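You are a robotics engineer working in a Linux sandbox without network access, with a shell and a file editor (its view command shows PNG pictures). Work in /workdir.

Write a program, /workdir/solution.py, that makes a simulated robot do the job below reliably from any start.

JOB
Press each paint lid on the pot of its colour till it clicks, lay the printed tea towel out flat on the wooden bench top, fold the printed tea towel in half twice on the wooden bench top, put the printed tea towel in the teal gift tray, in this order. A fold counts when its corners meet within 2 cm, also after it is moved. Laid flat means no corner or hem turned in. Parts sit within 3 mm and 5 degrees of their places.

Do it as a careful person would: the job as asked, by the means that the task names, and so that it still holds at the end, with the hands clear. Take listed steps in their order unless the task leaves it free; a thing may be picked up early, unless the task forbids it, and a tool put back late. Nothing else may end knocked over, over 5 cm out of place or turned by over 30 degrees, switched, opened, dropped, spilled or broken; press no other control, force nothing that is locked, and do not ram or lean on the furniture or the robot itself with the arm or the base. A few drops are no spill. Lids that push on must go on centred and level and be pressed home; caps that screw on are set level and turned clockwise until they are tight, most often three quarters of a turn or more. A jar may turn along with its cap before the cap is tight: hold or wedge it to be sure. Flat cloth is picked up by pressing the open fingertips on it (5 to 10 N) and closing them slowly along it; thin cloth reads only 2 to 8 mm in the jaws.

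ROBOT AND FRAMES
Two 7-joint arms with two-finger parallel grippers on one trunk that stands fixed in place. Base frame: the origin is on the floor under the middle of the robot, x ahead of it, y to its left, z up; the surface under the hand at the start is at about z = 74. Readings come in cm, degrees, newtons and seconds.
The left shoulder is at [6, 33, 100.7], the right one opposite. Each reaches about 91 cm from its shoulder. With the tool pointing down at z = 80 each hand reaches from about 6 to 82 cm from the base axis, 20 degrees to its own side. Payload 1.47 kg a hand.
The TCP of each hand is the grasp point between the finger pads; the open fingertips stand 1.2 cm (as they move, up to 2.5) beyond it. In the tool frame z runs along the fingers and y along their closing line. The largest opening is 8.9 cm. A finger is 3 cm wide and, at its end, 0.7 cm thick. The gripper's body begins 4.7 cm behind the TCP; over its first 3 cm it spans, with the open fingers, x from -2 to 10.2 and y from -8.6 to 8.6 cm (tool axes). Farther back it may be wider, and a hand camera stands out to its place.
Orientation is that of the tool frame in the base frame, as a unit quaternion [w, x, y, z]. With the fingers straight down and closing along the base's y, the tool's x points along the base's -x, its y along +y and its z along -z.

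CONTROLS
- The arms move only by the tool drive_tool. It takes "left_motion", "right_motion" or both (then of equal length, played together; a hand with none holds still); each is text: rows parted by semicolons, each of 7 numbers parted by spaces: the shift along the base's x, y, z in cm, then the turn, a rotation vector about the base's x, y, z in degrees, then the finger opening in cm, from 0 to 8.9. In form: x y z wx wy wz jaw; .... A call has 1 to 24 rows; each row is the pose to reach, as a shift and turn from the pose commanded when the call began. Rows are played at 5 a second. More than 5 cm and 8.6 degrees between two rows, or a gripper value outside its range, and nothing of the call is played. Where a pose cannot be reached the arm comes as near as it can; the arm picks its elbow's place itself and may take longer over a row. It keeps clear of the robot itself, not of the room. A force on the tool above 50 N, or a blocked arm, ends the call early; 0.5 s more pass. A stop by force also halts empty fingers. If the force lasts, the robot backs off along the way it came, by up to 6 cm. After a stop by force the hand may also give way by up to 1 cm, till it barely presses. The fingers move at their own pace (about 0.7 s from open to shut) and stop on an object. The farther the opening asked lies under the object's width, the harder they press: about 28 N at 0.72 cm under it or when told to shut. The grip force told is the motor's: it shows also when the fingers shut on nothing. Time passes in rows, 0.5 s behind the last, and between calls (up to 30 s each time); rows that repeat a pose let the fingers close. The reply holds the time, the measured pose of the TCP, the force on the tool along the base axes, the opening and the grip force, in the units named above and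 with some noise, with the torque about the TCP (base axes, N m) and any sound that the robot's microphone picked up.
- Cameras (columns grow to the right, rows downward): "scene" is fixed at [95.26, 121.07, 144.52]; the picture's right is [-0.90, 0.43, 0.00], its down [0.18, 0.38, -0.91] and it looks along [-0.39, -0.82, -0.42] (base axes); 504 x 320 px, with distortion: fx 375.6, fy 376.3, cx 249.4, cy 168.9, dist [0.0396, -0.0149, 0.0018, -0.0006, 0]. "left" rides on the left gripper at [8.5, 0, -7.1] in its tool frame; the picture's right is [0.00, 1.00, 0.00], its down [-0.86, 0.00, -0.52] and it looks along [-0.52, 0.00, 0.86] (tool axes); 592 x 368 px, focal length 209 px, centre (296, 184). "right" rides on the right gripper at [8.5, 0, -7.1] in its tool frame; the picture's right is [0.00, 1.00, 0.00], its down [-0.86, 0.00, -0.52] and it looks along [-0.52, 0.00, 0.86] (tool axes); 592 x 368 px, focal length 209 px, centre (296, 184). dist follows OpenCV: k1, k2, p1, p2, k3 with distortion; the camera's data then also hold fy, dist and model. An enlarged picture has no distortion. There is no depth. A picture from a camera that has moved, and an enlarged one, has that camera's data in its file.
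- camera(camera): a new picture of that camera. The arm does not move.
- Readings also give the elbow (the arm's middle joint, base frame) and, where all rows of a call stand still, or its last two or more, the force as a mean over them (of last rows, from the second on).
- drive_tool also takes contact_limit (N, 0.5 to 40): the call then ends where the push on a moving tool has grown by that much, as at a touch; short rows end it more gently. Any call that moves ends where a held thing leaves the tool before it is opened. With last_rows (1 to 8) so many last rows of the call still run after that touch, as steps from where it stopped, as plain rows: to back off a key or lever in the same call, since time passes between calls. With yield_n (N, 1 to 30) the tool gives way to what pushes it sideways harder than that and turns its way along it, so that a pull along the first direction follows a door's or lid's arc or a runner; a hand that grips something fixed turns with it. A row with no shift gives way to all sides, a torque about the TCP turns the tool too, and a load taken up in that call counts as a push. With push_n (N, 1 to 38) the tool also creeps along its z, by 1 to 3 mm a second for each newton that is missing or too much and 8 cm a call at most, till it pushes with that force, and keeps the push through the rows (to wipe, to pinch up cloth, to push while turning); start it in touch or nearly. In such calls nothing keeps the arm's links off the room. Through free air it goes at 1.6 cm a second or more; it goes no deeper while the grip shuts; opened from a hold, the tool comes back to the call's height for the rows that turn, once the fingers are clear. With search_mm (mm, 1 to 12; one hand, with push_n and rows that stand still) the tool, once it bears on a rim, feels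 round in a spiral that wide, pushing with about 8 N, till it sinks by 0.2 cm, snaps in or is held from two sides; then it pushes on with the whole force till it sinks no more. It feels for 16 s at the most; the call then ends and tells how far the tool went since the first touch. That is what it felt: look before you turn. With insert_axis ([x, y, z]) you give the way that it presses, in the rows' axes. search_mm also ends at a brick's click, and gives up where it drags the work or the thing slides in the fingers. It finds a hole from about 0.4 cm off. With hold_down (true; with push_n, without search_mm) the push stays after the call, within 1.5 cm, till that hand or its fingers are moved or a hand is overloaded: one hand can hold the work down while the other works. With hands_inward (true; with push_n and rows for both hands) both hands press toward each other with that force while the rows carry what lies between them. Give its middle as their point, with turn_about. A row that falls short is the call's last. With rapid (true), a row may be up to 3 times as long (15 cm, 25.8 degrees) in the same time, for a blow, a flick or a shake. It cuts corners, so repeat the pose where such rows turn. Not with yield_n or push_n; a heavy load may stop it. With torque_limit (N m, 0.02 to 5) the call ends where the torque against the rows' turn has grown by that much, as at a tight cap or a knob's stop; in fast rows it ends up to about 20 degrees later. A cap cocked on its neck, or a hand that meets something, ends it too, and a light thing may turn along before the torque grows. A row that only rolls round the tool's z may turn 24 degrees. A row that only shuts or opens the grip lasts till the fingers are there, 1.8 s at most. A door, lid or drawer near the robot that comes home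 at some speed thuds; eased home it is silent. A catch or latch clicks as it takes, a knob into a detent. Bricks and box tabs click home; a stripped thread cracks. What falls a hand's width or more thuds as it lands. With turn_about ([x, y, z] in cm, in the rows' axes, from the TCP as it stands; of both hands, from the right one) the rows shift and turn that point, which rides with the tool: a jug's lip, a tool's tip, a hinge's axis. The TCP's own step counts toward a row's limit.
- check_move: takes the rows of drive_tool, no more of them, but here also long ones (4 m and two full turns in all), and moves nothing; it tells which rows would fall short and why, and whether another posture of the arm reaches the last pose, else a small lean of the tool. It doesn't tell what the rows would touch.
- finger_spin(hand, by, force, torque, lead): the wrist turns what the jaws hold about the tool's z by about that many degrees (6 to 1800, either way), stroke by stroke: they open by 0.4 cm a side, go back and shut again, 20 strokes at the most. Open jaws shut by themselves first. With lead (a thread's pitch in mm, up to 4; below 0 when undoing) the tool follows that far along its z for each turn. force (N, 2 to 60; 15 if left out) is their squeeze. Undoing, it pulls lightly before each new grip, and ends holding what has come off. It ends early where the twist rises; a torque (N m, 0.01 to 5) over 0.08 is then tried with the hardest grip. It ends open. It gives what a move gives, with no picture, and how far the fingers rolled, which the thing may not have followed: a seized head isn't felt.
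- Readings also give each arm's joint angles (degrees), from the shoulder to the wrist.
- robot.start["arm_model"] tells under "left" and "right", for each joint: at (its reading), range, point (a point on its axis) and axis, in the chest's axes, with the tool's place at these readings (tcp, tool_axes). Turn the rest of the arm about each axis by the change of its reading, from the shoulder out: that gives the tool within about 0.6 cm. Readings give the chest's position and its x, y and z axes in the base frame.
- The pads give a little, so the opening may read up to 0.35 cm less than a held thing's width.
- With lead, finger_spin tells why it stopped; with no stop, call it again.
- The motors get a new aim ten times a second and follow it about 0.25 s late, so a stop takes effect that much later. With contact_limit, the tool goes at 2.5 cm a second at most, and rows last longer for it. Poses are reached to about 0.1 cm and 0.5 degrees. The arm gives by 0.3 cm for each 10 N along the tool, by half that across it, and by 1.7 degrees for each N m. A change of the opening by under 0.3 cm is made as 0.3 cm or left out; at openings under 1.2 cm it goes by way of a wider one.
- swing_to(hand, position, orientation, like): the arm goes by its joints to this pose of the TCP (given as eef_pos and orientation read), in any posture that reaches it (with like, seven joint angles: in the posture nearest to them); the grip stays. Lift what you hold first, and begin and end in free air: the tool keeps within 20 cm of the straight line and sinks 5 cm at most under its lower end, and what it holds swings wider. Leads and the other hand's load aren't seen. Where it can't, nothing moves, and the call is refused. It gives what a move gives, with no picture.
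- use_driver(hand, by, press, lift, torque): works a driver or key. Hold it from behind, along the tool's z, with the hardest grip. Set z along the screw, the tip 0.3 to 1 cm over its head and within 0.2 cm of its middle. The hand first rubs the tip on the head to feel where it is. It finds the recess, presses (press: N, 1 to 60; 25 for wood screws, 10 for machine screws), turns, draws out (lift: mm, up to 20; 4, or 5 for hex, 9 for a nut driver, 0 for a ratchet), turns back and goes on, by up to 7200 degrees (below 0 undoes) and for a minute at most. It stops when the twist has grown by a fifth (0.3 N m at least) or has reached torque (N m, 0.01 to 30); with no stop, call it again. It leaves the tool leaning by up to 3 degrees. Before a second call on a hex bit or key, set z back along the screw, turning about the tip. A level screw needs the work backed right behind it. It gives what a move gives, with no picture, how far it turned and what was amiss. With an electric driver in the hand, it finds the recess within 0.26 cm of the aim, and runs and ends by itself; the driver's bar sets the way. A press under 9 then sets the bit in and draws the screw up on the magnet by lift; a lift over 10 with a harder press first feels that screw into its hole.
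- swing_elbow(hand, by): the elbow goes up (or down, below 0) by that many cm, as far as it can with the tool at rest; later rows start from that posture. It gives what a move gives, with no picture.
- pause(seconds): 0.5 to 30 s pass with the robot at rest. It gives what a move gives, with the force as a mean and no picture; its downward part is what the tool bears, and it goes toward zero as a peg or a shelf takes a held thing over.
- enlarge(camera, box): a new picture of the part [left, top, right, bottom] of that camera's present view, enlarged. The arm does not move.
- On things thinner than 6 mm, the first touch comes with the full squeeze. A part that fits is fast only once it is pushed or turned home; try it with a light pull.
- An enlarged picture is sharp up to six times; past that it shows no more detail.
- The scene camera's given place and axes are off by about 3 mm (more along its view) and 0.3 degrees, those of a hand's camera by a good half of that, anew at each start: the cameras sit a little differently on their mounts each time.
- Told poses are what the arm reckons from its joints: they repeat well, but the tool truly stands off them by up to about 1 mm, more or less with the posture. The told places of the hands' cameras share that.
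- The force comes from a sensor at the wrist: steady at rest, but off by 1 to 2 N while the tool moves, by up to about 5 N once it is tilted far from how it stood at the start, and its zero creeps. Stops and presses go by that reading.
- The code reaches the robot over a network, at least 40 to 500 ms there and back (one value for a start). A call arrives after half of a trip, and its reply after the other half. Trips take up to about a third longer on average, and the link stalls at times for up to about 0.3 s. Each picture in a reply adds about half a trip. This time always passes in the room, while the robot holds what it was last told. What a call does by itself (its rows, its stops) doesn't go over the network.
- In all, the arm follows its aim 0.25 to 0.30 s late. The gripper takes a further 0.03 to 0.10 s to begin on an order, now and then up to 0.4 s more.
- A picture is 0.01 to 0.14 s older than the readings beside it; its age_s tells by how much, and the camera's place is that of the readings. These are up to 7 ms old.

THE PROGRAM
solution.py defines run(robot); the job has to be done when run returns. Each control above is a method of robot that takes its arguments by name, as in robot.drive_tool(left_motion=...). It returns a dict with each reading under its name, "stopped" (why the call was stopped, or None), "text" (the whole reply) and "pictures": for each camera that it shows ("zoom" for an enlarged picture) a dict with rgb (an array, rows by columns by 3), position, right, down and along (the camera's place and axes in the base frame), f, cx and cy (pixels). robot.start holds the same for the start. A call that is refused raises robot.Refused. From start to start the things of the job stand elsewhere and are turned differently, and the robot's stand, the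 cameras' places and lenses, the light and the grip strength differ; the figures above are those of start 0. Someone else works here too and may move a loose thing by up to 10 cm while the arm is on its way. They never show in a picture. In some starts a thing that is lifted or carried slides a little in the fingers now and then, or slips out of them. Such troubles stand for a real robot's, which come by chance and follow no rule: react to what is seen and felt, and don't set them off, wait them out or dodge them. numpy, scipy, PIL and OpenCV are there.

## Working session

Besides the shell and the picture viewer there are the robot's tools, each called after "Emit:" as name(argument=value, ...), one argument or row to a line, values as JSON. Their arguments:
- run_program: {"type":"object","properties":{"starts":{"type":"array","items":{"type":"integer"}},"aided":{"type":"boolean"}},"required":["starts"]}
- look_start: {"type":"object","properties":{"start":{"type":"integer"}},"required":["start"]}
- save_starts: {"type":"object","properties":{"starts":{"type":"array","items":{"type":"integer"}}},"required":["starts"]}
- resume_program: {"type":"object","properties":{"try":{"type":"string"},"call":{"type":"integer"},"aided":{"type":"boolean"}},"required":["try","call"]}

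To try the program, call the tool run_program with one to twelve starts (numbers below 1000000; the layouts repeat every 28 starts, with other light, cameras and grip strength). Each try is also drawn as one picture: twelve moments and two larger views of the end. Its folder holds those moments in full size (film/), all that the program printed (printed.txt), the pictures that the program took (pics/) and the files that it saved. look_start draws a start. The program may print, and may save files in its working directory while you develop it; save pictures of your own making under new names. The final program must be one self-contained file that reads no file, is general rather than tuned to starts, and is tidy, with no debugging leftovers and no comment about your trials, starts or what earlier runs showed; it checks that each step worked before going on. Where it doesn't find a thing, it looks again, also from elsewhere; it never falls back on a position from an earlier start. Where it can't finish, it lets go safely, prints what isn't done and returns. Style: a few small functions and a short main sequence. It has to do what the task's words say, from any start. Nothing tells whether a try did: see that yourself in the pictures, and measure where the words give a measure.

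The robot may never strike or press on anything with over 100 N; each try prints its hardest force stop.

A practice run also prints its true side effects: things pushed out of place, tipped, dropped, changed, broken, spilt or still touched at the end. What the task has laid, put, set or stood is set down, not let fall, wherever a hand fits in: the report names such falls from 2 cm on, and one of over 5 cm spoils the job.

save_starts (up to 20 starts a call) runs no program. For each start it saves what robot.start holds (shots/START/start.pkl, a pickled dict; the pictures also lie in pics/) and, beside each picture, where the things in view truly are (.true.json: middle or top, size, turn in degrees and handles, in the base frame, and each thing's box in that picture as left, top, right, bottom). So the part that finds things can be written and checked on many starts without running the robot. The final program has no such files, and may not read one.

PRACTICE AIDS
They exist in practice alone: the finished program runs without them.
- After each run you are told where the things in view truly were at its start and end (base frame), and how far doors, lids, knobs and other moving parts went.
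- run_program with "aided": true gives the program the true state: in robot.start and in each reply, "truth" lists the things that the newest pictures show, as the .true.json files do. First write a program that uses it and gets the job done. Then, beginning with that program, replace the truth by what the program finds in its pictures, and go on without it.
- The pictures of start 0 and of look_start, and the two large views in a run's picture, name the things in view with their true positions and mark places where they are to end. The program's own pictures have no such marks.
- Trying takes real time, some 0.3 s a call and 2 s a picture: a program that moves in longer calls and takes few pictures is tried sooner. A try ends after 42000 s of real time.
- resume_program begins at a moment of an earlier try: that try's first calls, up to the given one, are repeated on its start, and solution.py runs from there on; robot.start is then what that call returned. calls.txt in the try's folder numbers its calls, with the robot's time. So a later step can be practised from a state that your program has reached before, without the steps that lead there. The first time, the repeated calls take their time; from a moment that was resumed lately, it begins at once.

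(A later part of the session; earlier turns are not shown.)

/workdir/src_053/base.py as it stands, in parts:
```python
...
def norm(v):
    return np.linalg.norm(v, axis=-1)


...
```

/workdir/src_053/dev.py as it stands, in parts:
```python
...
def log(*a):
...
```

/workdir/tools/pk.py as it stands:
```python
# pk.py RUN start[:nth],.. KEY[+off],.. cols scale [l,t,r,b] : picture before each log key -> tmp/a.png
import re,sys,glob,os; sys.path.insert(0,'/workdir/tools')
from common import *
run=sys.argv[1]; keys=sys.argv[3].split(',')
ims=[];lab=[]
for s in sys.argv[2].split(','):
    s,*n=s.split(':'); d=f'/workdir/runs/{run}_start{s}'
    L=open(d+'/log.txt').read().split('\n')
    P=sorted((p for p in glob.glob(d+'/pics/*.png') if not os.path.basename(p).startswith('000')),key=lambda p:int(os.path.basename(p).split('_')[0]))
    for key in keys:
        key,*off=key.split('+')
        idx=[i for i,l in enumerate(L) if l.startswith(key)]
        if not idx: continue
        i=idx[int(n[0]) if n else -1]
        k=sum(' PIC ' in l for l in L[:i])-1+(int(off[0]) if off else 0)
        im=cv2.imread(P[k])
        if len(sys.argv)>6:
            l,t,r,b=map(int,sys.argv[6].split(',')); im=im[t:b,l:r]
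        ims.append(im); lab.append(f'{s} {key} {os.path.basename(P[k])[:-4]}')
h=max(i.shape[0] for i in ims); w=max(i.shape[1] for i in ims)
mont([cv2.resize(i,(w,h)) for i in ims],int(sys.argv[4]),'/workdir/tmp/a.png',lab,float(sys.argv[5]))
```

View /workdir/tmp/a.png

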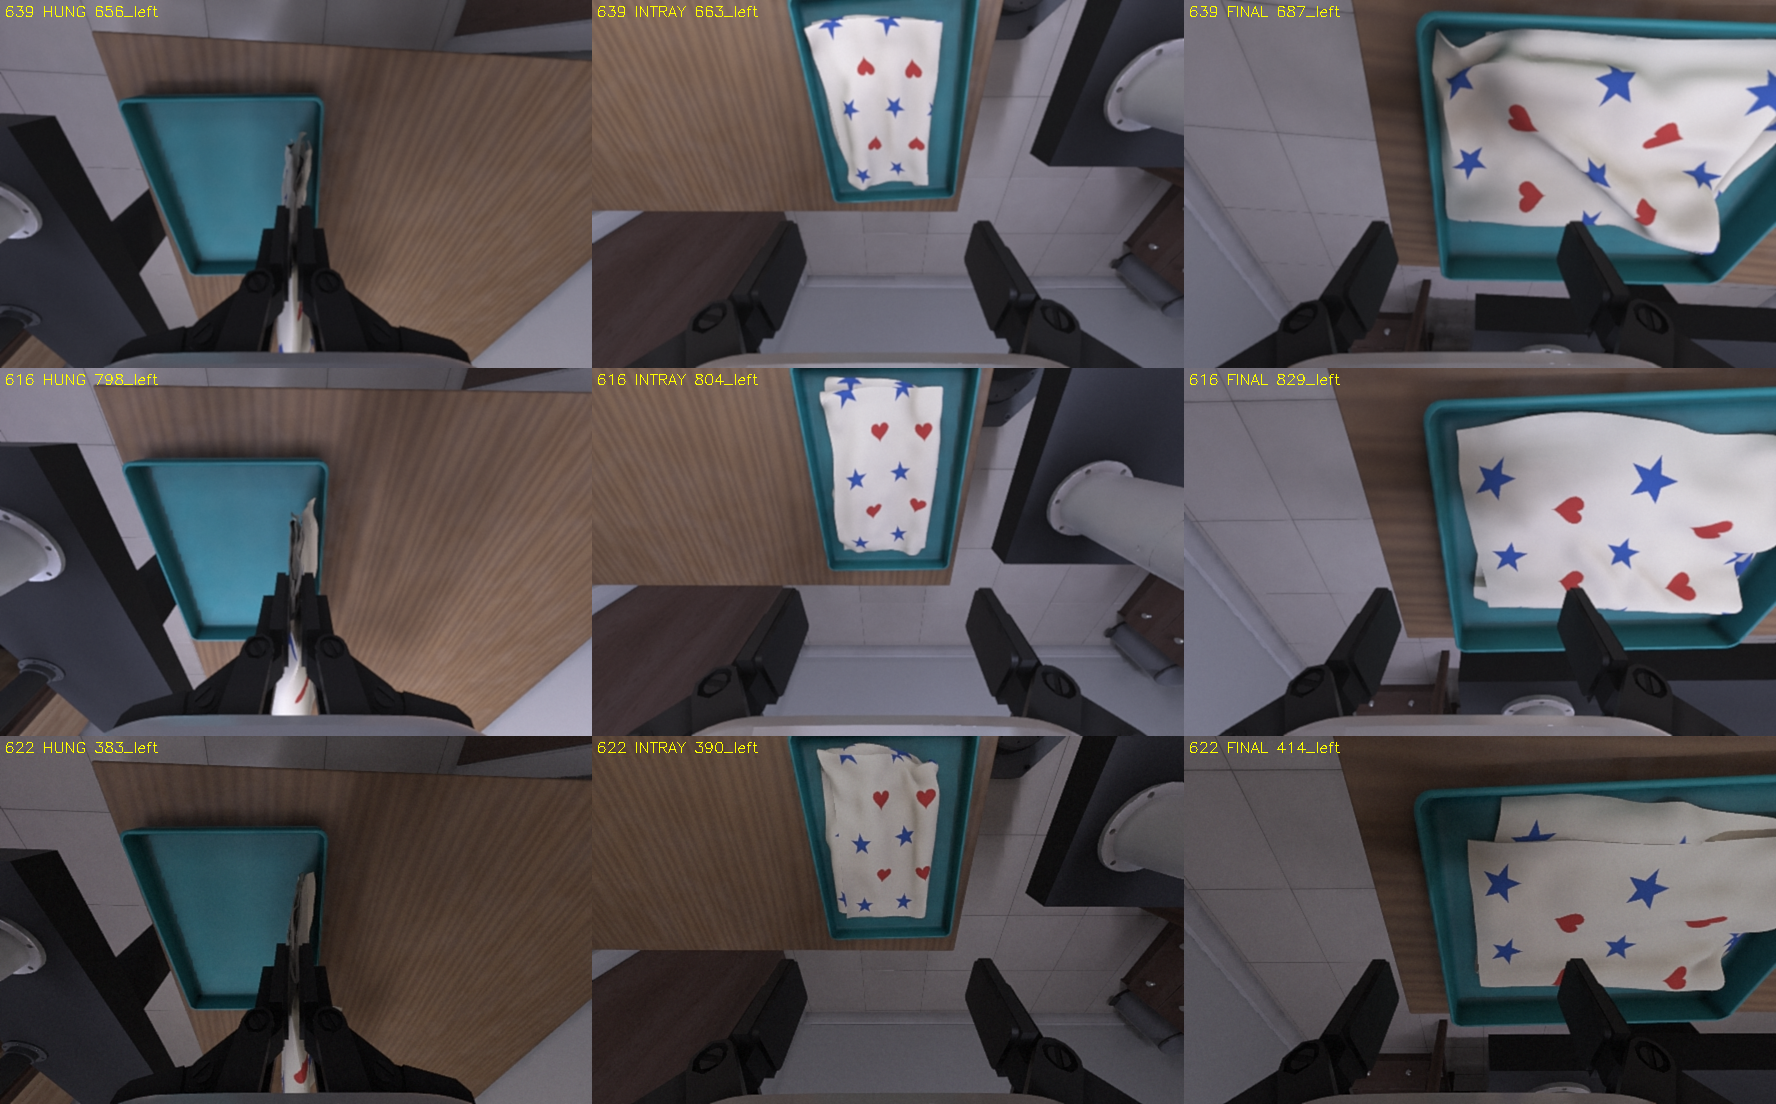

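```bash
cd /workdir; cat > tmp/g1.py <<'EOF'
import re,glob,ast,numpy as np
def tw(l): return np.array([list(map(float,t.split())) for t in re.findall(r'\(([-\d. ]+)\)',l.split('TW')[1].split('xy')[0])])
for d in sorted(glob.glob('/workdir/runs/053_start*')):
    L=open(d+'/log.txt').read().split('\n'); cur=None
    for l in L:
        if l.startswith(('JUDGE ','INTRAY')): cur=dict(kind=l[0],out=[],pr=[])
        if cur is None: continue
        if l.startswith('OUTLINE'):
            a=[np.array(ast.literal_eval(x)) for x in re.findall(r'\[[^\]]*\]',l)[:3]]; cur['out'].append((a,tw(l)))
        if l.startswith('PROBES'):
            m=re.match(r'PROBES (\[.*?\]) (\S+) (\[.*?\])',l); cur['pr'].append((float(m[2]),ast.literal_eval(m[3]),tw(l)))
        if l.startswith('GAUGE'):
            (c,u,v),t0=cur['out'][0]; t1=tw(l); c1=cur['out'][1][0][0]
            W=np.array([u,v]); r0=(t0[:,:2]-c)@W.T; r1=(t1[:,:2]-c1)@W.T
            print(d[-3:],cur['kind'],'gauge',l.split('TW')[0][6:],'| true box',np.ptp(r1,axis=0).round(1),'outl',r0.max(0).round(1),'pair %.1f>%.1f'%(np.linalg.norm((t0[:,None]-t0)[...,:2],axis=-1).max(),np.linalg.norm((t1[:,None]-t1)[...,:2],axis=-1).max()))
            for k,(f,h,t) in enumerate(cur['pr']):
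                print('       ',f,' '.join('%.2f'%x for x in h).ljust(36),np.sort(r0[:,k]).round(1),np.sort(((t[:,:2]-c)@W.T)[:,k]).round(1))
EOF
python tmp/g1.py
```

```text
616 J gauge [2.25, 0.73] 2.37  | true box [1.8 0.9] outl [-0.3 -0.1] pair 2.1>2.0
        0.32 0.42 0.39 0.39 0.35 0.32 0.27 0.13   [-2.  -1.6 -0.6 -0.3] [-2.1 -1.5 -0.5 -0.2]
        0.35 0.43 0.42 0.43 0.39 0.38 0.17 0.15   [-1.3 -1.3 -1.3 -0.1] [-1.3 -1.2 -1.1 -0.4]
616 I gauge [3.06, 1.16] 3.28  | true box [7. 1.] outl [-0.  0.] pair 6.8>7.0
        0.57 0.34 0.28 0.26 0.29 0.26 0.28 0.27   [-6.7 -4.8 -1.  -0. ] [-6.8 -4.7 -0.7  0.2]
        0.49 0.29 0.30 0.26 0.26 0.25 0.26 0.21   [-1.1 -0.5  0.   0. ] [-0.7 -0.5  0.1  0.3]
616 J gauge [1.5, 0.51] 1.58  | true box [22.6 15.8] outl [-0.3 -0. ] pair 27.2>27.3
        0.25 0.34 0.34 0.32 0.32 0.32 0.28 0.19   [-22.7  -1.7  -0.7  -0.3] [-22.7  -1.5  -0.7  -0.1]
        0.26 0.34 0.33 0.33 0.35 0.31 0.31 0.26   [-15.9  -0.4  -0.3  -0. ] [-15.9  -0.6  -0.3  -0.2]
616 J gauge [1.35, 1.52] 2.03  | true box [0.6 1.6] outl [-1.2  0. ] pair 1.4>1.6
        0.33 0.43 0.48 0.47 0.42 0.40 0.27 0.18   [-1.8 -1.5 -1.2 -1.2] [-1.7 -1.3 -1.2 -1.1]
        0.32 0.43 0.46 0.44 0.43 0.37 0.33 0.22   [-1.4 -1.2 -0.7  0. ] [-1.5 -1.1 -0.7  0.1]
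616 I gauge [2.41, 3.9] 4.59  | true box [1.5 5.3] outl [-0.1  0. ] pair 3.6>5.5
        0.42 0.44 0.40 0.44 0.43 0.41 0.40 0.35   [-0.9 -0.7 -0.6 -0.1] [-0.6 -0.4 -0.3 -0.1]
        0.43 0.43 0.40 0.36 0.36 0.34 0.31 0.24   [-3.6 -2.1 -1.7  0. ] [-3.8 -2.1 -1.2  1.6]
618 J gauge [0.59, 1.17] 1.31  | true box [13.7  3.8] outl [0.3 0. ] pair 13.9>14.0
        0.22 0.29 0.28 0.29 0.28 0.29 0.28 0.29   [-13.3  -0.1   0.1   0.3] [-13.3   0.    0.1   0.3]
        0.21 0.27 0.30 0.30 0.30 0.27 0.21 0.16   [-3.8 -1.  -0.7  0. ] [-3.9 -1.3 -0.9 -0.1]
618 J gauge [1.68, 0.83] 1.88  | true box [1.5 1. ] outl [-0.2  0.1] pair 1.7>1.6
        0.25 0.38 0.38 0.38 0.36 0.28 0.26 0.21   [-1.9 -0.9 -0.5 -0.2] [-1.7 -0.8 -0.3 -0.1]
        0.26 0.35 0.39 0.37 0.37 0.37 0.31 0.24   [-0.9 -0.7 -0.4  0.1] [-1.  -0.9 -0.6 -0. ]
618 I gauge [2.0, 1.5] 2.5  | true box [1.6 3.5] outl [-0.3 -0.2] pair 3.3>3.8
        0.45 0.39 0.35 0.36 0.33 0.26 0.23        [-1.9 -1.6 -0.4 -0.3] [-1.8 -1.7 -0.2 -0.2]
        0.39 0.38 0.37 0.37 0.36 0.31 0.33 0.31   [-3.2 -0.5 -0.3 -0.2] [-3.4 -0.3  0.   0.1]
619 J gauge [0.9, 0.61] 1.09  | true box [1.  2.9] outl [-0.3 -0. ] pair 3.1>3.1
        0.32 0.43 0.48 0.49 0.49 0.49 0.46 0.39   [-1.2 -0.9 -0.3 -0.3] [-1.  -0.8 -0.2 -0.1]
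        0.32 0.43 0.50 0.47 0.47 0.45 0.44 0.41   [-3.  -0.3 -0.1 -0. ] [-3.  -0.4 -0.3 -0.1]
619 I gauge [2.56, 4.43] 5.12  | true box [1.7 5.4] outl [-0.5 -0. ] pair 3.9>5.7
        0.4 0.43 0.39 0.35 0.27 0.13 0.14 0.13   [-2.2 -1.9 -1.7 -0.5] [-2.4 -1.9 -1.7 -0.6]
        0.37 0.42 0.39 0.31 0.27 0.18 0.12 0.16   [-3.6 -2.  -1.4 -0. ] [-3.5 -1.6 -1.3  1.9]
619 J gauge [1.2, 1.7] 2.08  | true box [1.6 1.7] outl [0.4 0.2] pair 2.0>2.0
        0.33 0.42 0.45 0.43 0.42 0.43 0.41 0.34   [-1.1 -0.9 -0.8  0.4] [-1.  -0.8 -0.6  0.5]
        0.32 0.42 0.46 0.44 0.44 0.36 0.32 0.24   [-1.8 -1.   0.   0.2] [-1.8 -1.3 -0.2 -0.1]
619 I gauge [1.29, 1.35] 1.87  | true box [1.6 1.3] outl [ 0.  -0.1] pair 1.9>2.1
        0.3 0.39 0.41 0.41 0.38 0.37             [-1.5 -1.4 -0.9  0. ] [-1.4 -1.3 -1.   0.1]
        0.32 0.41 0.44 0.39 0.41 0.36 0.22 0.22   [-1.4 -1.2 -0.4 -0.1] [-1.3 -1.3 -0.3  0. ]
622 J gauge [2.72, 1.37] 3.04  | true box [1.8 1.5] outl [-0.   0.2] pair 2.4>2.3
        0.23 0.33 0.33 0.27 0.24 0.24 0.21 0.20   [-1.8 -0.4 -0.2 -0. ] [-1.7 -0.2 -0.1  0.1]
        0.27 0.33 0.36 0.33 0.32 0.28 0.19 0.10   [-1.3 -0.7 -0.3  0.2] [-1.5 -0.8 -0.4 -0. ]
622 I gauge [2.8, 2.5] 3.75  | true box [4.7 3.3] outl [-1.  -0.1] pair 2.8>4.7
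        0.35 0.37 0.36 0.35 0.32 0.30 0.20        [-2.9 -2.7 -1.4 -1. ] [-3.1 -3.  -1.   1.5]
        0.38 0.37 0.37 0.34 0.27 0.21 0.10 0.11   [-2.6 -1.7 -1.6 -0.1] [-2.6 -1.7 -1.7  0.7]
622 J gauge [1.09, 0.94] 1.44  | true box [1.1 0.7] outl [0.1 0. ] pair 1.4>1.1
        0.22 0.30 0.34 0.35 0.34 0.31 0.26 0.15   [-1.4 -0.9 -0.2  0.1] [-1.1 -0.8 -0.1  0.2]
        0.2 0.31 0.34 0.32 0.31 0.31 0.28 0.22   [-0.6 -0.2 -0.1  0. ] [-0.7 -0.2 -0.1  0.1]
622 I gauge [2.03, 2.09] 2.91  | true box [2.  2.4] outl [-0.1 -0.1] pair 2.3>2.4
        0.31 0.38 0.36 0.31 0.33 0.28 0.17        [-2.1 -0.9 -0.8 -0.1] [-2.2 -1.1 -1.  -0.2]
        0.28 0.36 0.35 0.31 0.27 0.24 0.18 0.12   [-2.4 -1.5 -1.1 -0.1] [-2.3 -1.4 -1.   0.1]
622 J gauge [1.06, 0.93] 1.41  | true box [1.6 1.1] outl [-0.1  0.1] pair 1.6>1.6
        0.24 0.31 0.31 0.31 0.31 0.26 0.26 0.22   [-1.6 -0.6 -0.1 -0.1] [-1.5 -0.5 -0.   0.1]
        0.25 0.27 0.30 0.32 0.29 0.29 0.24 0.20   [-1.  -0.5 -0.2  0.1] [-1.1 -0.4 -0.1  0. ]
622 I gauge [1.87, 1.91] 2.68  | true box [2.2 2.5] outl [-0.5  0.2] pair 2.8>2.8
        0.32 0.34 0.32 0.29 0.27 0.22 0.12 0.09   [-2.8 -1.4 -1.4 -0.5] [-2.8 -1.5 -1.4 -0.5]
        0.32 0.35 0.34 0.33 0.29 0.28 0.25 0.24   [-2.2 -0.3 -0.2  0.2] [-2.1 -0.3 -0.1  0.3]
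625 J gauge [1.37, 1.4] 1.96  | true box [1.4 2.1] outl [0.1 0.1] pair 2.5>2.5
        0.31 0.38 0.39 0.39 0.37 0.36 0.31 0.30   [-1.2 -1.2 -0.1  0.1] [-0.9 -0.9  0.2  0.5]
        0.32 0.39 0.39 0.38 0.35 0.30 0.25 0.20   [-2.1 -1.  -0.4  0.1] [-2.3 -1.4 -0.7 -0.2]
625 I gauge [4.55, 3.97] 6.04  | true box [4.8 6.5] outl [ 0.3 -1. ] pair 4.6>6.9
        0.49 0.38 0.25 0.25 0.24 0.25 0.22 0.21   [-2.6 -0.9  0.1  0.3] [-2.9 -1.   0.   0.1]
        0.5 0.37 0.23 0.21 0.20 0.17 0.16        [-5.5 -3.7 -3.3 -1. ] [-5.2 -3.8 -2.2  1.2]
625 J gauge [2.71, 1.03] 2.9  | true box [1.8 1. ] outl [-0.1  0.4] pair 2.4>1.9
        0.42 0.47 0.43 0.39 0.39 0.39 0.35 0.33   [-1.7 -0.9 -0.2 -0.1] [-0.6 -0.4  0.2  0.5]
        0.41 0.37 0.44 0.46 0.46 0.49 0.47 0.46   [-1.6 -0.4  0.2  0.4] [-0.5  0.2  0.2  0.5]
625 I gauge [1.28, 1.82] 2.23  | true box [1.2 1.8] outl [-0.1 -0.5] pair 2.3>1.8
        0.31 0.38 0.42 0.45 0.42 0.39 0.27 0.17   [-1.5 -1.3 -0.2 -0.1] [-1.3 -0.9 -0.3 -0.1]
        0.32 0.45 0.43 0.39 0.35 0.29 0.18 -0.02  [-2.4 -1.5 -0.7 -0.5] [-2.5 -1.7 -1.6 -0.7]
626 J gauge [0.7, 0.91] 1.15  | true box [1.1 0.9] outl [-0.3 -0.1] pair 1.1>1.2
        0.28 0.36 0.40 0.40 0.40 0.39 0.37 0.31   [-1.4 -0.9 -0.6 -0.3] [-1.2 -0.9 -0.5 -0.1]
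        0.26 0.34 0.40 0.42 0.41 0.38 0.33 0.26   [-1.2 -1.  -0.4 -0.1] [-1.2 -1.1 -0.6 -0.2]
626 I gauge [0.0, 2.0] 2.0  | true box [0.7 2.3] outl [-0.  -0.4] pair 2.4>2.3
        0.31 0.37 0.40 0.42 0.41 0.44 0.44 0.38   [-0.7 -0.3 -0.  -0. ] [-0.7 -0.4 -0.  -0. ]
        0.32 0.43 0.40 0.37 0.27 0.23 0.18        [-2.8 -2.4 -1.8 -0.4] [-2.7 -2.3 -1.7 -0.4]
627 J gauge [1.69, 1.62] 2.34  | true box [1.5 2.4] outl [-0.1  0.2] pair 2.5>2.5
        0.32 0.36 0.35 0.37 0.34 0.27 0.28 0.23   [-1.7 -0.9 -0.3 -0.1] [-1.6 -0.9 -0.1  0. ]
        0.31 0.36 0.37 0.34 0.32 0.27 0.23 0.20   [-2.2 -1.3 -0.5  0.2] [-2.2 -1.5 -0.5  0.2]
627 I gauge [2.83, 1.26] 3.1  | true box [3.6 2.1] outl [-0.1  0. ] pair 3.7>3.9
        0.33 0.36 0.27 0.25 0.23 0.25 0.18 0.14   [-3.6 -2.6 -1.4 -0.1] [-3.6 -2.6 -1.1 -0. ]
        0.34 0.33 0.31 0.30 0.31 0.28 0.24 0.17   [-1.9 -1.2 -0.7  0. ] [-1.7 -1.1 -0.5  0.3]
631 J gauge [3.26, 1.32] 3.52  | true box [2.2 1.1] outl [0.2 0. ] pair 2.4>2.3
        0.33 0.45 0.42 0.36 0.36 0.34 0.36 0.31   [-2.2 -0.7 -0.6  0.2] [-1.4 -0.6 -0.5  0.9]
        0.34 0.40 0.43 0.44 0.43 0.41 0.34 0.19   [-1.1 -1.1 -0.7  0. ] [-1.1 -0.9 -0.7 -0. ]
631 I gauge [1.73, 2.5] 3.04  | true box [2.1 2.3] outl [ 0.  -0.3] pair 3.1>3.1
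        0.3 0.35 0.33 0.31 0.27 0.24 0.23 0.13   [-2.1 -1.8 -0.3  0. ] [-2.1 -1.8 -0.4 -0.1]
        0.31 0.40 0.33 0.26 0.21 0.21 0.15 0.09   [-2.6 -1.9 -0.9 -0.3] [-2.7 -2.  -0.9 -0.3]
631 J gauge [1.97, 0.34] 2.0  | true box [2.3 2.2] outl [-0.2 -0.1] pair 2.9>3.2
        0.34 0.45 0.48 0.49 0.45 0.36 0.32 0.21   [-2.3 -1.4 -0.9 -0.2] [-2.3 -1.5 -0.8  0. ]
        0.35 0.42 0.48 0.51 0.50 0.48 0.46 0.41   [-2.1 -0.4 -0.1 -0.1] [-2.5 -0.3 -0.3 -0.3]
631 I gauge [0.87, 1.46] 1.7  | true box [1.1 3. ] outl [-0.8 -0.3] pair 3.0>3.2
        0.28 0.35 0.41 0.38 0.34 0.30 0.27 0.15   [-1.9 -1.8 -0.9 -0.8] [-1.9 -1.6 -0.8 -0.6]
        0.29 0.36 0.40 0.35 0.31 0.25 0.19 0.13   [-3.2 -2.6 -2.  -0.3] [-3.3 -2.6 -2.  -0.2]
632 J gauge [0.94, 1.33] 1.63  | true box [1.  1.6] outl [0.2 0.3] pair 1.9>1.6
        0.34 0.44 0.46 0.43 0.41 0.43 0.35 0.23   [-1.7 -1.1 -0.9  0.2] [-1.  -0.9 -0.9  0.1]
        0.34 0.44 0.46 0.43 0.42 0.41 0.34 0.31   [-1.2 -0.8 -0.3  0.3] [-1.4 -0.6  0.2  0.2]
632 I gauge [1.36, 1.31] 1.89  | true box [1.2 1.7] outl [0.  0.2] pair 1.7>1.7
        0.33 0.43 0.43 0.40 0.41 0.39 0.26        [-1.2 -0.9 -0.8  0. ] [-1.3 -1.  -1.  -0.2]
        0.33 0.41 0.44 0.42 0.40 0.38 0.33 0.26   [-1.5 -1.  -0.2  0.2] [-1.5 -0.9 -0.1  0.2]
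632 J gauge [0.56, 0.51] 0.76  | true box [0.3 0.4] outl [0.  0.3] pair 0.5>0.4
        0.35 0.42 0.46 0.44 0.45 0.46 0.45 0.42   [-0.5 -0.3  0.   0. ] [-0.2 -0.1  0.2  0.2]
        0.32 0.43 0.44 0.47 0.45 0.42 0.44 0.43   [0.1 0.2 0.2 0.3] [-0.1  0.1  0.2  0.3]
634 J gauge [3.09, 1.39] 3.39  | true box [3.7 0.9] outl [0.  0.2] pair 2.0>3.8
        0.34 0.42 0.47 0.45 0.42 0.40 0.37 0.26   [-1.9 -1.6 -0.6  0. ] [-1.6 -1.4 -0.5  1.7]
        0.33 0.41 0.44 0.44 0.44 0.47 0.45 0.40   [-1.  -0.7 -0.2  0.2] [-0.3  0.2  0.5  0.6]
635 J gauge [2.04, 2.2] 3.0  | true box [2.9 2.2] outl [ 0.4 -0. ] pair 4.1>3.5
        0.31 0.36 0.34 0.31 0.26 0.21 0.19 0.14   [-2.9 -2.3 -1.2  0.4] [-2.9 -2.3 -1.1  0.2]
        0.33 0.36 0.35 0.27 0.26 0.25 0.16 0.12   [-2.6 -0.9 -0.1 -0. ] [-2.3 -1.  -0.3 -0.1]
639 J gauge [0.53, 2.52] 2.58  | true box [1.7 3.7] outl [0.2 0.3] pair 3.3>3.9
        0.25 0.35 0.39 0.38 0.38 0.36 0.34 0.30   [-1.5 -1.2 -0.1  0.2] [-1.3  0.1  0.1  0.4]
        0.27 0.38 0.37 0.36 0.32 0.26 0.26 0.21   [-2.9 -0.9 -0.1  0.3] [-3.1 -0.9 -0.   0.6]
639 J gauge [0.89, 1.34] 1.61  | true box [1.3 1. ] outl [0.1 0.2] pair 1.5>1.3
        0.26 0.34 0.36 0.37 0.36 0.34 0.33 0.20   [-1.2 -0.7  0.1  0.1] [-1.1 -0.6  0.2  0.2]
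        0.27 0.37 0.39 0.39 0.39 0.37 0.31 0.26   [-1.1 -0.3 -0.2  0.2] [-1.  -0.3 -0.3 -0. ]
639 I gauge [3.08, 3.35] 4.55  | true box [3.6 3.3] outl [-0.2  0.1] pair 1.6>4.9
        0.3 0.44 0.52 0.57 0.55 0.55 0.57 0.53   [-1.2 -0.7 -0.4 -0.2] [-0.6  1.1  2.4  2.7]
        0.32 0.46 0.51 0.51 0.55 0.55 0.51 0.42   [-1.2 -1.1 -0.1  0.1] [-0.8 -0.5  0.   2.5]
```

```bash
cd /workdir; cat > tmp/g2.py <<'EOF'
import re,glob,numpy as np,itertools,sys
def tw(l): return np.array([list(map(float,t.split())) for t in re.findall(r'\(([-\d. ]+)\)',l.split('TW')[1].split('xy')[0])])
def load(run):
  R=[]
  for d in sorted(glob.glob(f'/workdir/runs/{run}_start*')):
    L=open(d+'/log.txt').read().split('\n'); o=None
    for l in L:
        if l.startswith('VIEW_flat'):
            o=None
            if l.split()[2]=='True':
                c=tw(l); m=c.mean(0); o=[int(np.argmax((c-m)[:,:2]@v)) for v in ((1,-1),(-1,-1),(-1,1),(1,1))]; cur={'s':d[-3:]}; R.append(cur)
        if o is None: continue
        k=l.split(' ')[0]
        if k in('JUDGE','JUDGED','INTRAY','FINAL','LOOSE','LANDED') and 'TW (' in l:
            c=tw(l)[o]; tray=k in('INTRAY','FINAL','LANDED'); r=c-np.r_[c[:,:2].mean(0),0.4*tray]
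            cur[k]=r[:,[1,0,2]] if tray else r*(1,-1,1)
  return R
def D(c,n=2): return np.linalg.norm((c[...,:,None,:]-c[...,None,:,:])[...,:n],axis=-1).max((-1,-2))
if __name__=='__main__':
  np.set_printoptions(precision=2,suppress=True,linewidth=150)
  R=load('053'); B=np.array([r['JUDGED'] for r in R if 'JUDGED' in r and D(r['JUDGED'])<5])
  T=np.array([r['INTRAY']-r['JUDGED'] for r in R if 'INTRAY' in r])
  print(len(B),'bench mean',B.mean(0).T,'sd',B.std(0).T,sep='\n'); print(len(T),'transfer',np.median(T,0).T,T.std(0).T,sep='\n')
  best=[]
  for ux,uy,r,l in itertools.product(np.arange(-1.2,.6,.3),np.arange(-1.5,.1,.3),(-.6,-.3,0,.3,.6),(-.6,-.3,0,.3,.6)):
    off=np.array([[0,0,0],[r,0,0],[ux+l,uy,0],[ux,uy,0]]); b=B+off; t=b[:,None]+T
    sm=lambda d:1/(1+np.exp((d-2)/.15))
    best.append(((sm(D(b))[:,None]*sm(D(t))).mean(),sm(D(b)).mean(),ux,uy,r,l))
  best.sort(reverse=True); print(np.array(best[:8])); print([b for b in best if abs(np.array(b[2:])).max()<1e-6])
EOF
python tmp/g2.py
```

```text
20
bench mean
[[ 0.2  -0.14 -0.26  0.21]
 [-0.47  0.1   0.45 -0.09]
 [ 0.25  0.41  0.5   1.14]]
sd
[[0.42 0.64 0.86 0.65]
 [0.48 0.48 0.69 0.7 ]
 [0.25 0.26 0.38 0.49]]
17
transfer
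[[-0.25 -0.17 -0.02  0.82]
 [-0.7  -0.2   0.1   0.57]
 [-0.   -0.   -0.1  -0.2 ]]
[[0.74 0.5  0.49 0.52]
 [0.76 0.51 0.69 0.63]
 [0.13 0.29 0.26 0.51]]
[[ 0.13  0.43 -0.9  -0.6   0.3   0.6 ]
 [ 0.12  0.42 -0.9  -0.6   0.6   0.6 ]
 [ 0.12  0.43 -0.6  -0.6   0.6   0.6 ]
 [ 0.12  0.45 -0.9  -0.3   0.3   0.6 ]
 [ 0.12  0.41 -1.2  -0.6   0.3   0.6 ]
 [ 0.12  0.39 -0.9  -0.9   0.3   0.6 ]
 [ 0.12  0.44 -0.9  -0.3   0.6   0.6 ]
 [ 0.12  0.45 -0.6  -0.3   0.6   0.6 ]]
[(np.float64(0.09646434914638813), np.float64(0.4811323636677779), np.float64(2.220446049250313e-16), np.float64(2.220446049250313e-16), 0, 0)]
```

```bash
cd /workdir; ls runs | awk -F_ '{print $1}' | uniq -c | tail -14 | tr '\n' ' '; echo; for r in 043 044 045 046; do for d in runs/${r}_*; do echo == $d; grep -E "TW \(" $d/log.txt | grep -vE "^(ENDS|TAILS|SLID|DOWN)" | cut -c1-170 | tail -22; done; done
```

```text
     12 040      12 041      12 042       1 043       1 044       1 045       1 046      12 047       1 048       1 049       1 050       1 051       1 052      12 053 
== runs/043_start552
TOPPED i9 0.3 [48.91, 10.22] 2.5 -0.05 TW (58.9 -25.2 0.2) (57.5 8.9 1.6) (57.9 9.2 0.8) (58.7 -25.1 0.1) xy 34.4 xyz 34.4 open 0.52 top 1.7
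SUNK i9 0.3 TW (58.9 -25.2 0.2) (57.5 8.9 1.6) (57.9 9.2 0.8) (58.7 -25.1 0.1) xy 34.4 xyz 34.4 open 0.52 top 1.7
TOPPED i9 0.7 [48.93, 10.05] 2.5 -0.05 TW (58.9 -25.2 0.2) (57.3 8.9 1.9) (57.8 9.2 0.8) (58.7 -25.1 0.1) xy 34.4 xyz 34.4 open 0.52 top 1.9
SUNK i9 0.7 TW (58.9 -25.2 0.2) (57.2 8.9 1.9) (57.8 9.2 0.8) (58.7 -25.1 0.1) xy 34.4 xyz 34.4 open 0.52 top 1.9
TOPPED i1.7 0.3 [56.26, 9.75] 1.8 -0.05 TW (58.9 -25.2 0.2) (57.2 8.7 2.1) (57.8 9.2 0.8) (58.7 -25.1 0.1) xy 34.4 xyz 34.4 open 0.52 top 2.1
SUNK i1.7 0.3 TW (58.9 -25.2 0.2) (57.7 8.9 1.6) (58.0 9.2 0.5) (58.7 -25.1 0.1) xy 34.4 xyz 34.4 open 0.52 top 1.7
TOPPED i1.7 0.7 [56.19, 10.88] 2.8 -0.05 TW (60.1 -24.0 0.1) (56.7 10.2 2.2) (57.9 9.4 0.7) (58.8 -25.1 0.1) xy 35.4 xyz 35.4 open 0.51 top 2.2
SUNK i1.7 0.7 TW (60.1 -24.0 0.1) (57.1 10.3 1.9) (58.0 9.4 0.2) (58.8 -25.1 0.1) xy 35.4 xyz 35.5 open 0.51 top 1.9
TOPPED i16 0.1 [41.9, 10.2] 1.6 -0.05 TW (60.1 -24.0 0.1) (56.9 10.5 1.9) (57.9 9.4 0.6) (58.8 -25.1 0.1) xy 35.7 xyz 35.7 open 0.51 top 1.9
SUNK i16 0.1 TW (60.1 -24.0 0.1) (56.9 10.5 1.9) (57.9 9.4 0.6) (58.8 -25.1 0.1) xy 35.7 xyz 35.7 open 0.51 top 1.9
TOPPED i16 0.5 [41.91, 10.1] 1.4 -0.05 TW (60.1 -24.0 0.1) (56.9 10.5 1.9) (57.9 9.4 0.6) (58.8 -25.1 0.1) xy 35.7 xyz 35.7 open 0.51 top 1.9
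SUNK i16 0.5 TW (60.1 -24.0 0.1) (56.9 10.5 1.9) (57.9 9.4 0.6) (58.8 -25.1 0.1) xy 35.7 xyz 35.7 open 0.51 top 1.9
TOPPED i21 0.3 [36.89, 10.3] 3.3 -0.05 TW (60.1 -24.0 0.1) (56.8 10.5 2.0) (57.9 9.4 0.6) (58.8 -25.1 0.1) xy 35.7 xyz 35.7 open 0.51 top 3.8
SUNK i21 0.3 TW (60.1 -24.0 0.1) (56.6 10.5 2.2) (57.9 9.4 0.6) (58.8 -25.1 0.1) xy 35.7 xyz 35.7 open 0.5 top 2.7
TOPPED i21 1.0 [36.88, 10.34] 4.0 -0.05 TW (60.1 -24.0 0.1) (55.8 10.5 2.0) (57.5 9.5 0.8) (58.8 -25.1 0.1) xy 35.7 xyz 35.8 open 0.5 top 2.9
SUNK i21 1.0 TW (60.1 -24.0 0.1) (55.8 10.5 1.9) (57.5 9.5 0.8) (58.8 -25.1 0.1) xy 35.7 xyz 35.8 open 0.5 top 2.8
== runs/044_start552
STEP i9 (np.float64(1.8), np.float64(1.0)) TW (58.9 -25.3 0.2) (57.1 7.3 1.6) (57.8 8.3 1.0) (58.7 -25.2 0.1) xy 33.6 xyz 33.6 open 0.5 top 2.1
STEP i9 (np.float64(2.4000000000000004), np.float64(1.6)) TW (58.9 -25.3 0.2) (57.1 7.4 1.6) (57.9 8.4 0.9) (58.7 -25.2 0.1) xy 33.7 xyz 33.7 open 0.5 top 2.0
STEP i9 (np.float64(3.0999999999999996), np.float64(2.3)) TW (58.9 -25.3 0.2) (57.3 7.7 1.5) (58.1 8.6 0.9) (58.7 -25.2 0.1) xy 33.9 xyz 33.9 open 0.51 top 1.6
STEP i9 (np.float64(3.8), np.float64(3.0)) TW (58.9 -25.3 0.2) (57.3 7.7 1.5) (58.1 8.6 0.9) (58.7 -25.2 0.1) xy 33.9 xyz 33.9 open 0.51 top 1.6
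STEP i1.7 (0.5, 0) TW (58.9 -25.3 0.2) (57.8 6.7 1.6) (58.7 7.7 0.6) (58.7 -25.2 0.1) xy 33.0 xyz 33.0 open 0.51 top 2.0
STEP i1.7 (np.float64(0.9), np.float64(0.5)) TW (58.9 -25.3 0.2) (57.9 6.6 1.6) (58.5 7.7 0.9) (58.7 -25.2 0.1) xy 33.0 xyz 33.0 open 0.51 top 2.2
STEP i1.7 (np.float64(1.3), np.float64(1.0)) TW (58.9 -25.3 0.2) (58.1 6.2 1.7) (58.5 7.7 0.8) (58.7 -25.2 0.1) xy 33.0 xyz 33.0 open 0.51 top 2.4
STEP i1.7 (np.float64(1.7800000000000002), np.float64(1.6)) TW (58.9 -25.3 0.2) (58.2 6.0 1.7) (58.5 7.7 0.8) (58.7 -25.2 0.1) xy 33.0 xyz 33.0 open 0.51 top 2.5
STEP i1.7 (np.float64(2.34), np.float64(2.3)) TW (58.9 -25.3 0.2) (58.2 6.0 1.7) (58.5 7.7 0.9) (58.7 -25.2 0.1) xy 33.0 xyz 33.0 open 0.51 top 2.6
STEP i1.7 (np.float64(2.9000000000000004), np.float64(3.0)) TW (58.9 -25.3 0.2) (58.2 6.2 1.7) (58.4 7.9 0.8) (58.7 -25.2 0.1) xy 33.2 xyz 33.2 open 0.51 top 2.2
STEP i15 (0.3, 0) TW (58.9 -25.3 0.2) (58.0 6.3 1.7) (58.2 8.1 0.9) (58.7 -25.2 0.1) xy 33.4 xyz 33.4 open 0.51 top 2.2
STEP i15 (np.float64(1.0), np.float64(0.5)) TW (58.9 -25.3 0.2) (58.0 6.3 1.7) (58.1 8.1 0.8) (58.7 -25.2 0.1) xy 33.4 xyz 33.4 open 0.51 top 2.4
STEP i15 (np.float64(1.7), np.float64(1.0)) TW (58.9 -25.3 0.2) (57.8 6.3 1.8) (58.1 8.1 0.9) (58.7 -25.2 0.1) xy 33.4 xyz 33.4 open 0.5 top 2.5
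STEP i15 (np.float64(2.5399999999999996), np.float64(1.6)) TW (58.9 -25.3 0.2) (57.4 6.3 2.0) (57.8 8.1 1.1) (58.7 -25.2 0.1) xy 33.4 xyz 33.4 open 0.5 top 2.7
STEP i15 (np.float64(3.5199999999999996), np.float64(2.3)) TW (58.9 -25.3 0.2) (57.1 6.6 1.5) (58.1 8.1 1.0) (58.7 -25.2 0.1) xy 33.4 xyz 33.4 open 0.5 top 2.8
STEP i15 (np.float64(4.499999999999999), np.float64(3.0)) TW (58.9 -25.3 0.2) (57.1 6.6 1.5) (58.2 8.2 1.0) (58.7 -25.2 0.1) xy 33.5 xyz 33.5 open 0.5 top 2.8
STEP i1.7 (1.0, 0) TW (58.9 -25.3 0.2) (57.7 5.1 1.6) (59.0 6.7 0.9) (58.7 -25.2 0.1) xy 32.0 xyz 32.0 open 0.5 top 2.9
STEP i1.7 (np.float64(1.5), np.float64(0.5)) TW (58.9 -25.3 0.2) (57.8 4.7 1.5) (59.0 6.3 0.9) (58.7 -25.2 0.1) xy 31.6 xyz 31.6 open 0.49 top 3.0
STEP i1.7 (np.float64(2.0), np.float64(1.0)) TW (58.9 -25.3 0.2) (57.8 4.8 1.5) (59.0 6.3 0.9) (58.7 -25.2 0.1) xy 31.6 xyz 31.6 open 0.49 top 3.0
STEP i1.7 (np.float64(2.6), np.float64(1.6)) TW (58.9 -25.3 0.2) (57.9 4.7 1.6) (59.2 6.3 0.8) (58.7 -25.2 0.1) xy 31.6 xyz 31.6 open 0.49 top 3.0
STEP i1.7 (np.float64(3.3), np.float64(2.3)) TW (58.9 -25.3 0.2) (58.1 4.5 1.6) (59.1 6.3 0.8) (58.7 -25.2 0.1) xy 31.6 xyz 31.6 open 0.5 top 3.0
STEP i1.7 (np.float64(4.0), np.float64(3.0)) TW (58.9 -25.3 0.2) (58.1 4.5 1.6) (59.2 6.3 0.8) (58.7 -25.2 0.1) xy 31.6 xyz 31.6 open 0.5 top 3.0
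== runs/045_start552
FOLDED [25.73, 37.62] 907.12 TW (58.9 -25.2 0.2) (57.6 8.8 1.6) (58.0 9.1 0.8) (58.7 -25.1 0.1) xy 34.3 xyz 34.3 open 0.52 top 1.7
SHUT [56.69, 6.19, 74.23] TW (58.3 -25.2 0.2) (57.8 6.5 3.0) (58.0 6.2 0.1) (58.2 -25.1 0.1) xy 31.7 xyz 31.8 open 0.48 top 3.0
HELD True 0.36 0.48 [56.42, 1.13, 80.2] [36.53, 1.42, 80.06] TW (58.3 -25.2 0.2) (57.5 1.2 9.0) (57.7 1.2 6.1) (58.2 -25.1 0.1) xy 26.4 xyz 27.8 open 0.4 top 9.0
LOOSE TW (60.1 -12.6 0.2) (60.6 -12.6 0.9) (60.2 -10.2 2.4) (59.9 -12.5 0.1) xy 2.4 xyz 3.3 open 0.26 top 2.7
FOLDED [26.43, 18.45] 461.84 TW (60.1 -12.6 0.2) (60.6 -12.6 0.9) (60.2 -10.2 2.4) (59.9 -12.5 0.1) xy 2.4 xyz 3.3 open 0.26 top 2.7
== runs/046_start552
FOLDED [25.74, 37.62] 907.56 TW (58.9 -25.2 0.2) (57.6 8.8 1.6) (58.0 9.1 0.8) (58.7 -25.1 0.1) xy 34.3 xyz 34.3 open 0.52 top 1.7
SHUT [56.89, 6.29, 74.26] TW (58.3 -25.2 0.2) (57.9 6.5 2.8) (58.2 6.4 0.1) (58.2 -25.1 0.1) xy 31.7 xyz 31.8 open 0.48 top 2.8
HELD True 0.32 0.6 [56.27, 0.99, 79.89] [36.31, 1.37, 79.91] TW (58.3 -25.2 0.2) (57.3 0.9 8.5) (57.6 1.0 5.8) (58.2 -25.1 0.1) xy 26.2 xyz 27.4 open 0.4 top 8.5
LOOSE TW (59.7 -13.0 0.2) (60.4 -13.0 0.9) (60.2 -10.0 2.1) (59.6 -12.9 0.1) xy 3.0 xyz 3.6 open 0.27 top 2.7
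FOLDED [26.31, 18.66] 468.32 TW (59.7 -12.8 0.2) (60.4 -13.0 0.7) (60.7 -11.5 1.7) (59.6 -12.7 0.1) xy 1.6 xyz 2.3 open 0.27 top 2.7
JUDGE TW (59.7 -12.8 0.2) (60.4 -13.0 0.7) (60.7 -11.5 1.7) (59.6 -12.7 0.1) xy 1.6 xyz 2.3 open 0.27 top 2.7
PEER TW (59.7 -12.8 0.2) (60.4 -13.0 0.7) (60.7 -11.5 1.7) (59.6 -12.7 0.1) xy 1.6 xyz 2.3 open 0.27 top 2.7
SHUT [59.46, -11.52, 74.18] TW (60.1 -12.0 1.3) (60.1 -12.4 1.0) (59.7 -11.5 3.5) (59.7 -11.6 0.1) xy 1.0 xyz 3.4 open 0.23 top 4.1
HELD True 0.36 0.6 [38.22, -8.63, 80.08] [59.03, -8.15, 79.91] TW (59.6 -8.7 7.1) (59.7 -9.0 6.8) (59.2 -8.1 9.3) (59.2 -8.2 5.8) xy 1.0 xyz 3.5 open 0.21 top 9.9
HUNG 0.36 0.48 TW (42.6 18.3 23.2) (42.4 18.3 22.9) (43.1 18.5 25.7) (43.2 18.7 21.9) xy 0.9 xyz 3.8 open 0.11 top 26.1
LOOSE TW (25.7 19.1 3.0) (25.2 18.8 3.1) (26.9 20.7 7.4) (27.1 19.6 1.2) xy 2.5 xyz 6.3 open 0.24 top 7.4
INTRAY TW (25.5 19.2 2.2) (24.8 18.8 2.2) (24.3 20.0 4.2) (26.9 19.8 0.7) xy 2.6 xyz 4.4 open 0.25 top 4.7
PEER TW (25.5 19.2 2.2) (24.8 18.8 2.2) (24.3 20.0 4.2) (26.9 19.8 0.7) xy 2.6 xyz 4.4 open 0.25 top 4.7
```

```bash
cd /workdir; python tools/pk.py 053 619:1,632:0,626:0,625:1,622:2,616:0,616:1,618:0,622:0,622:1,625:0,632:1,631:0,631:1,639:0,627:0 HUNG+-1 4 1.2 110,0,482,368
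```

```text
(no output)
```

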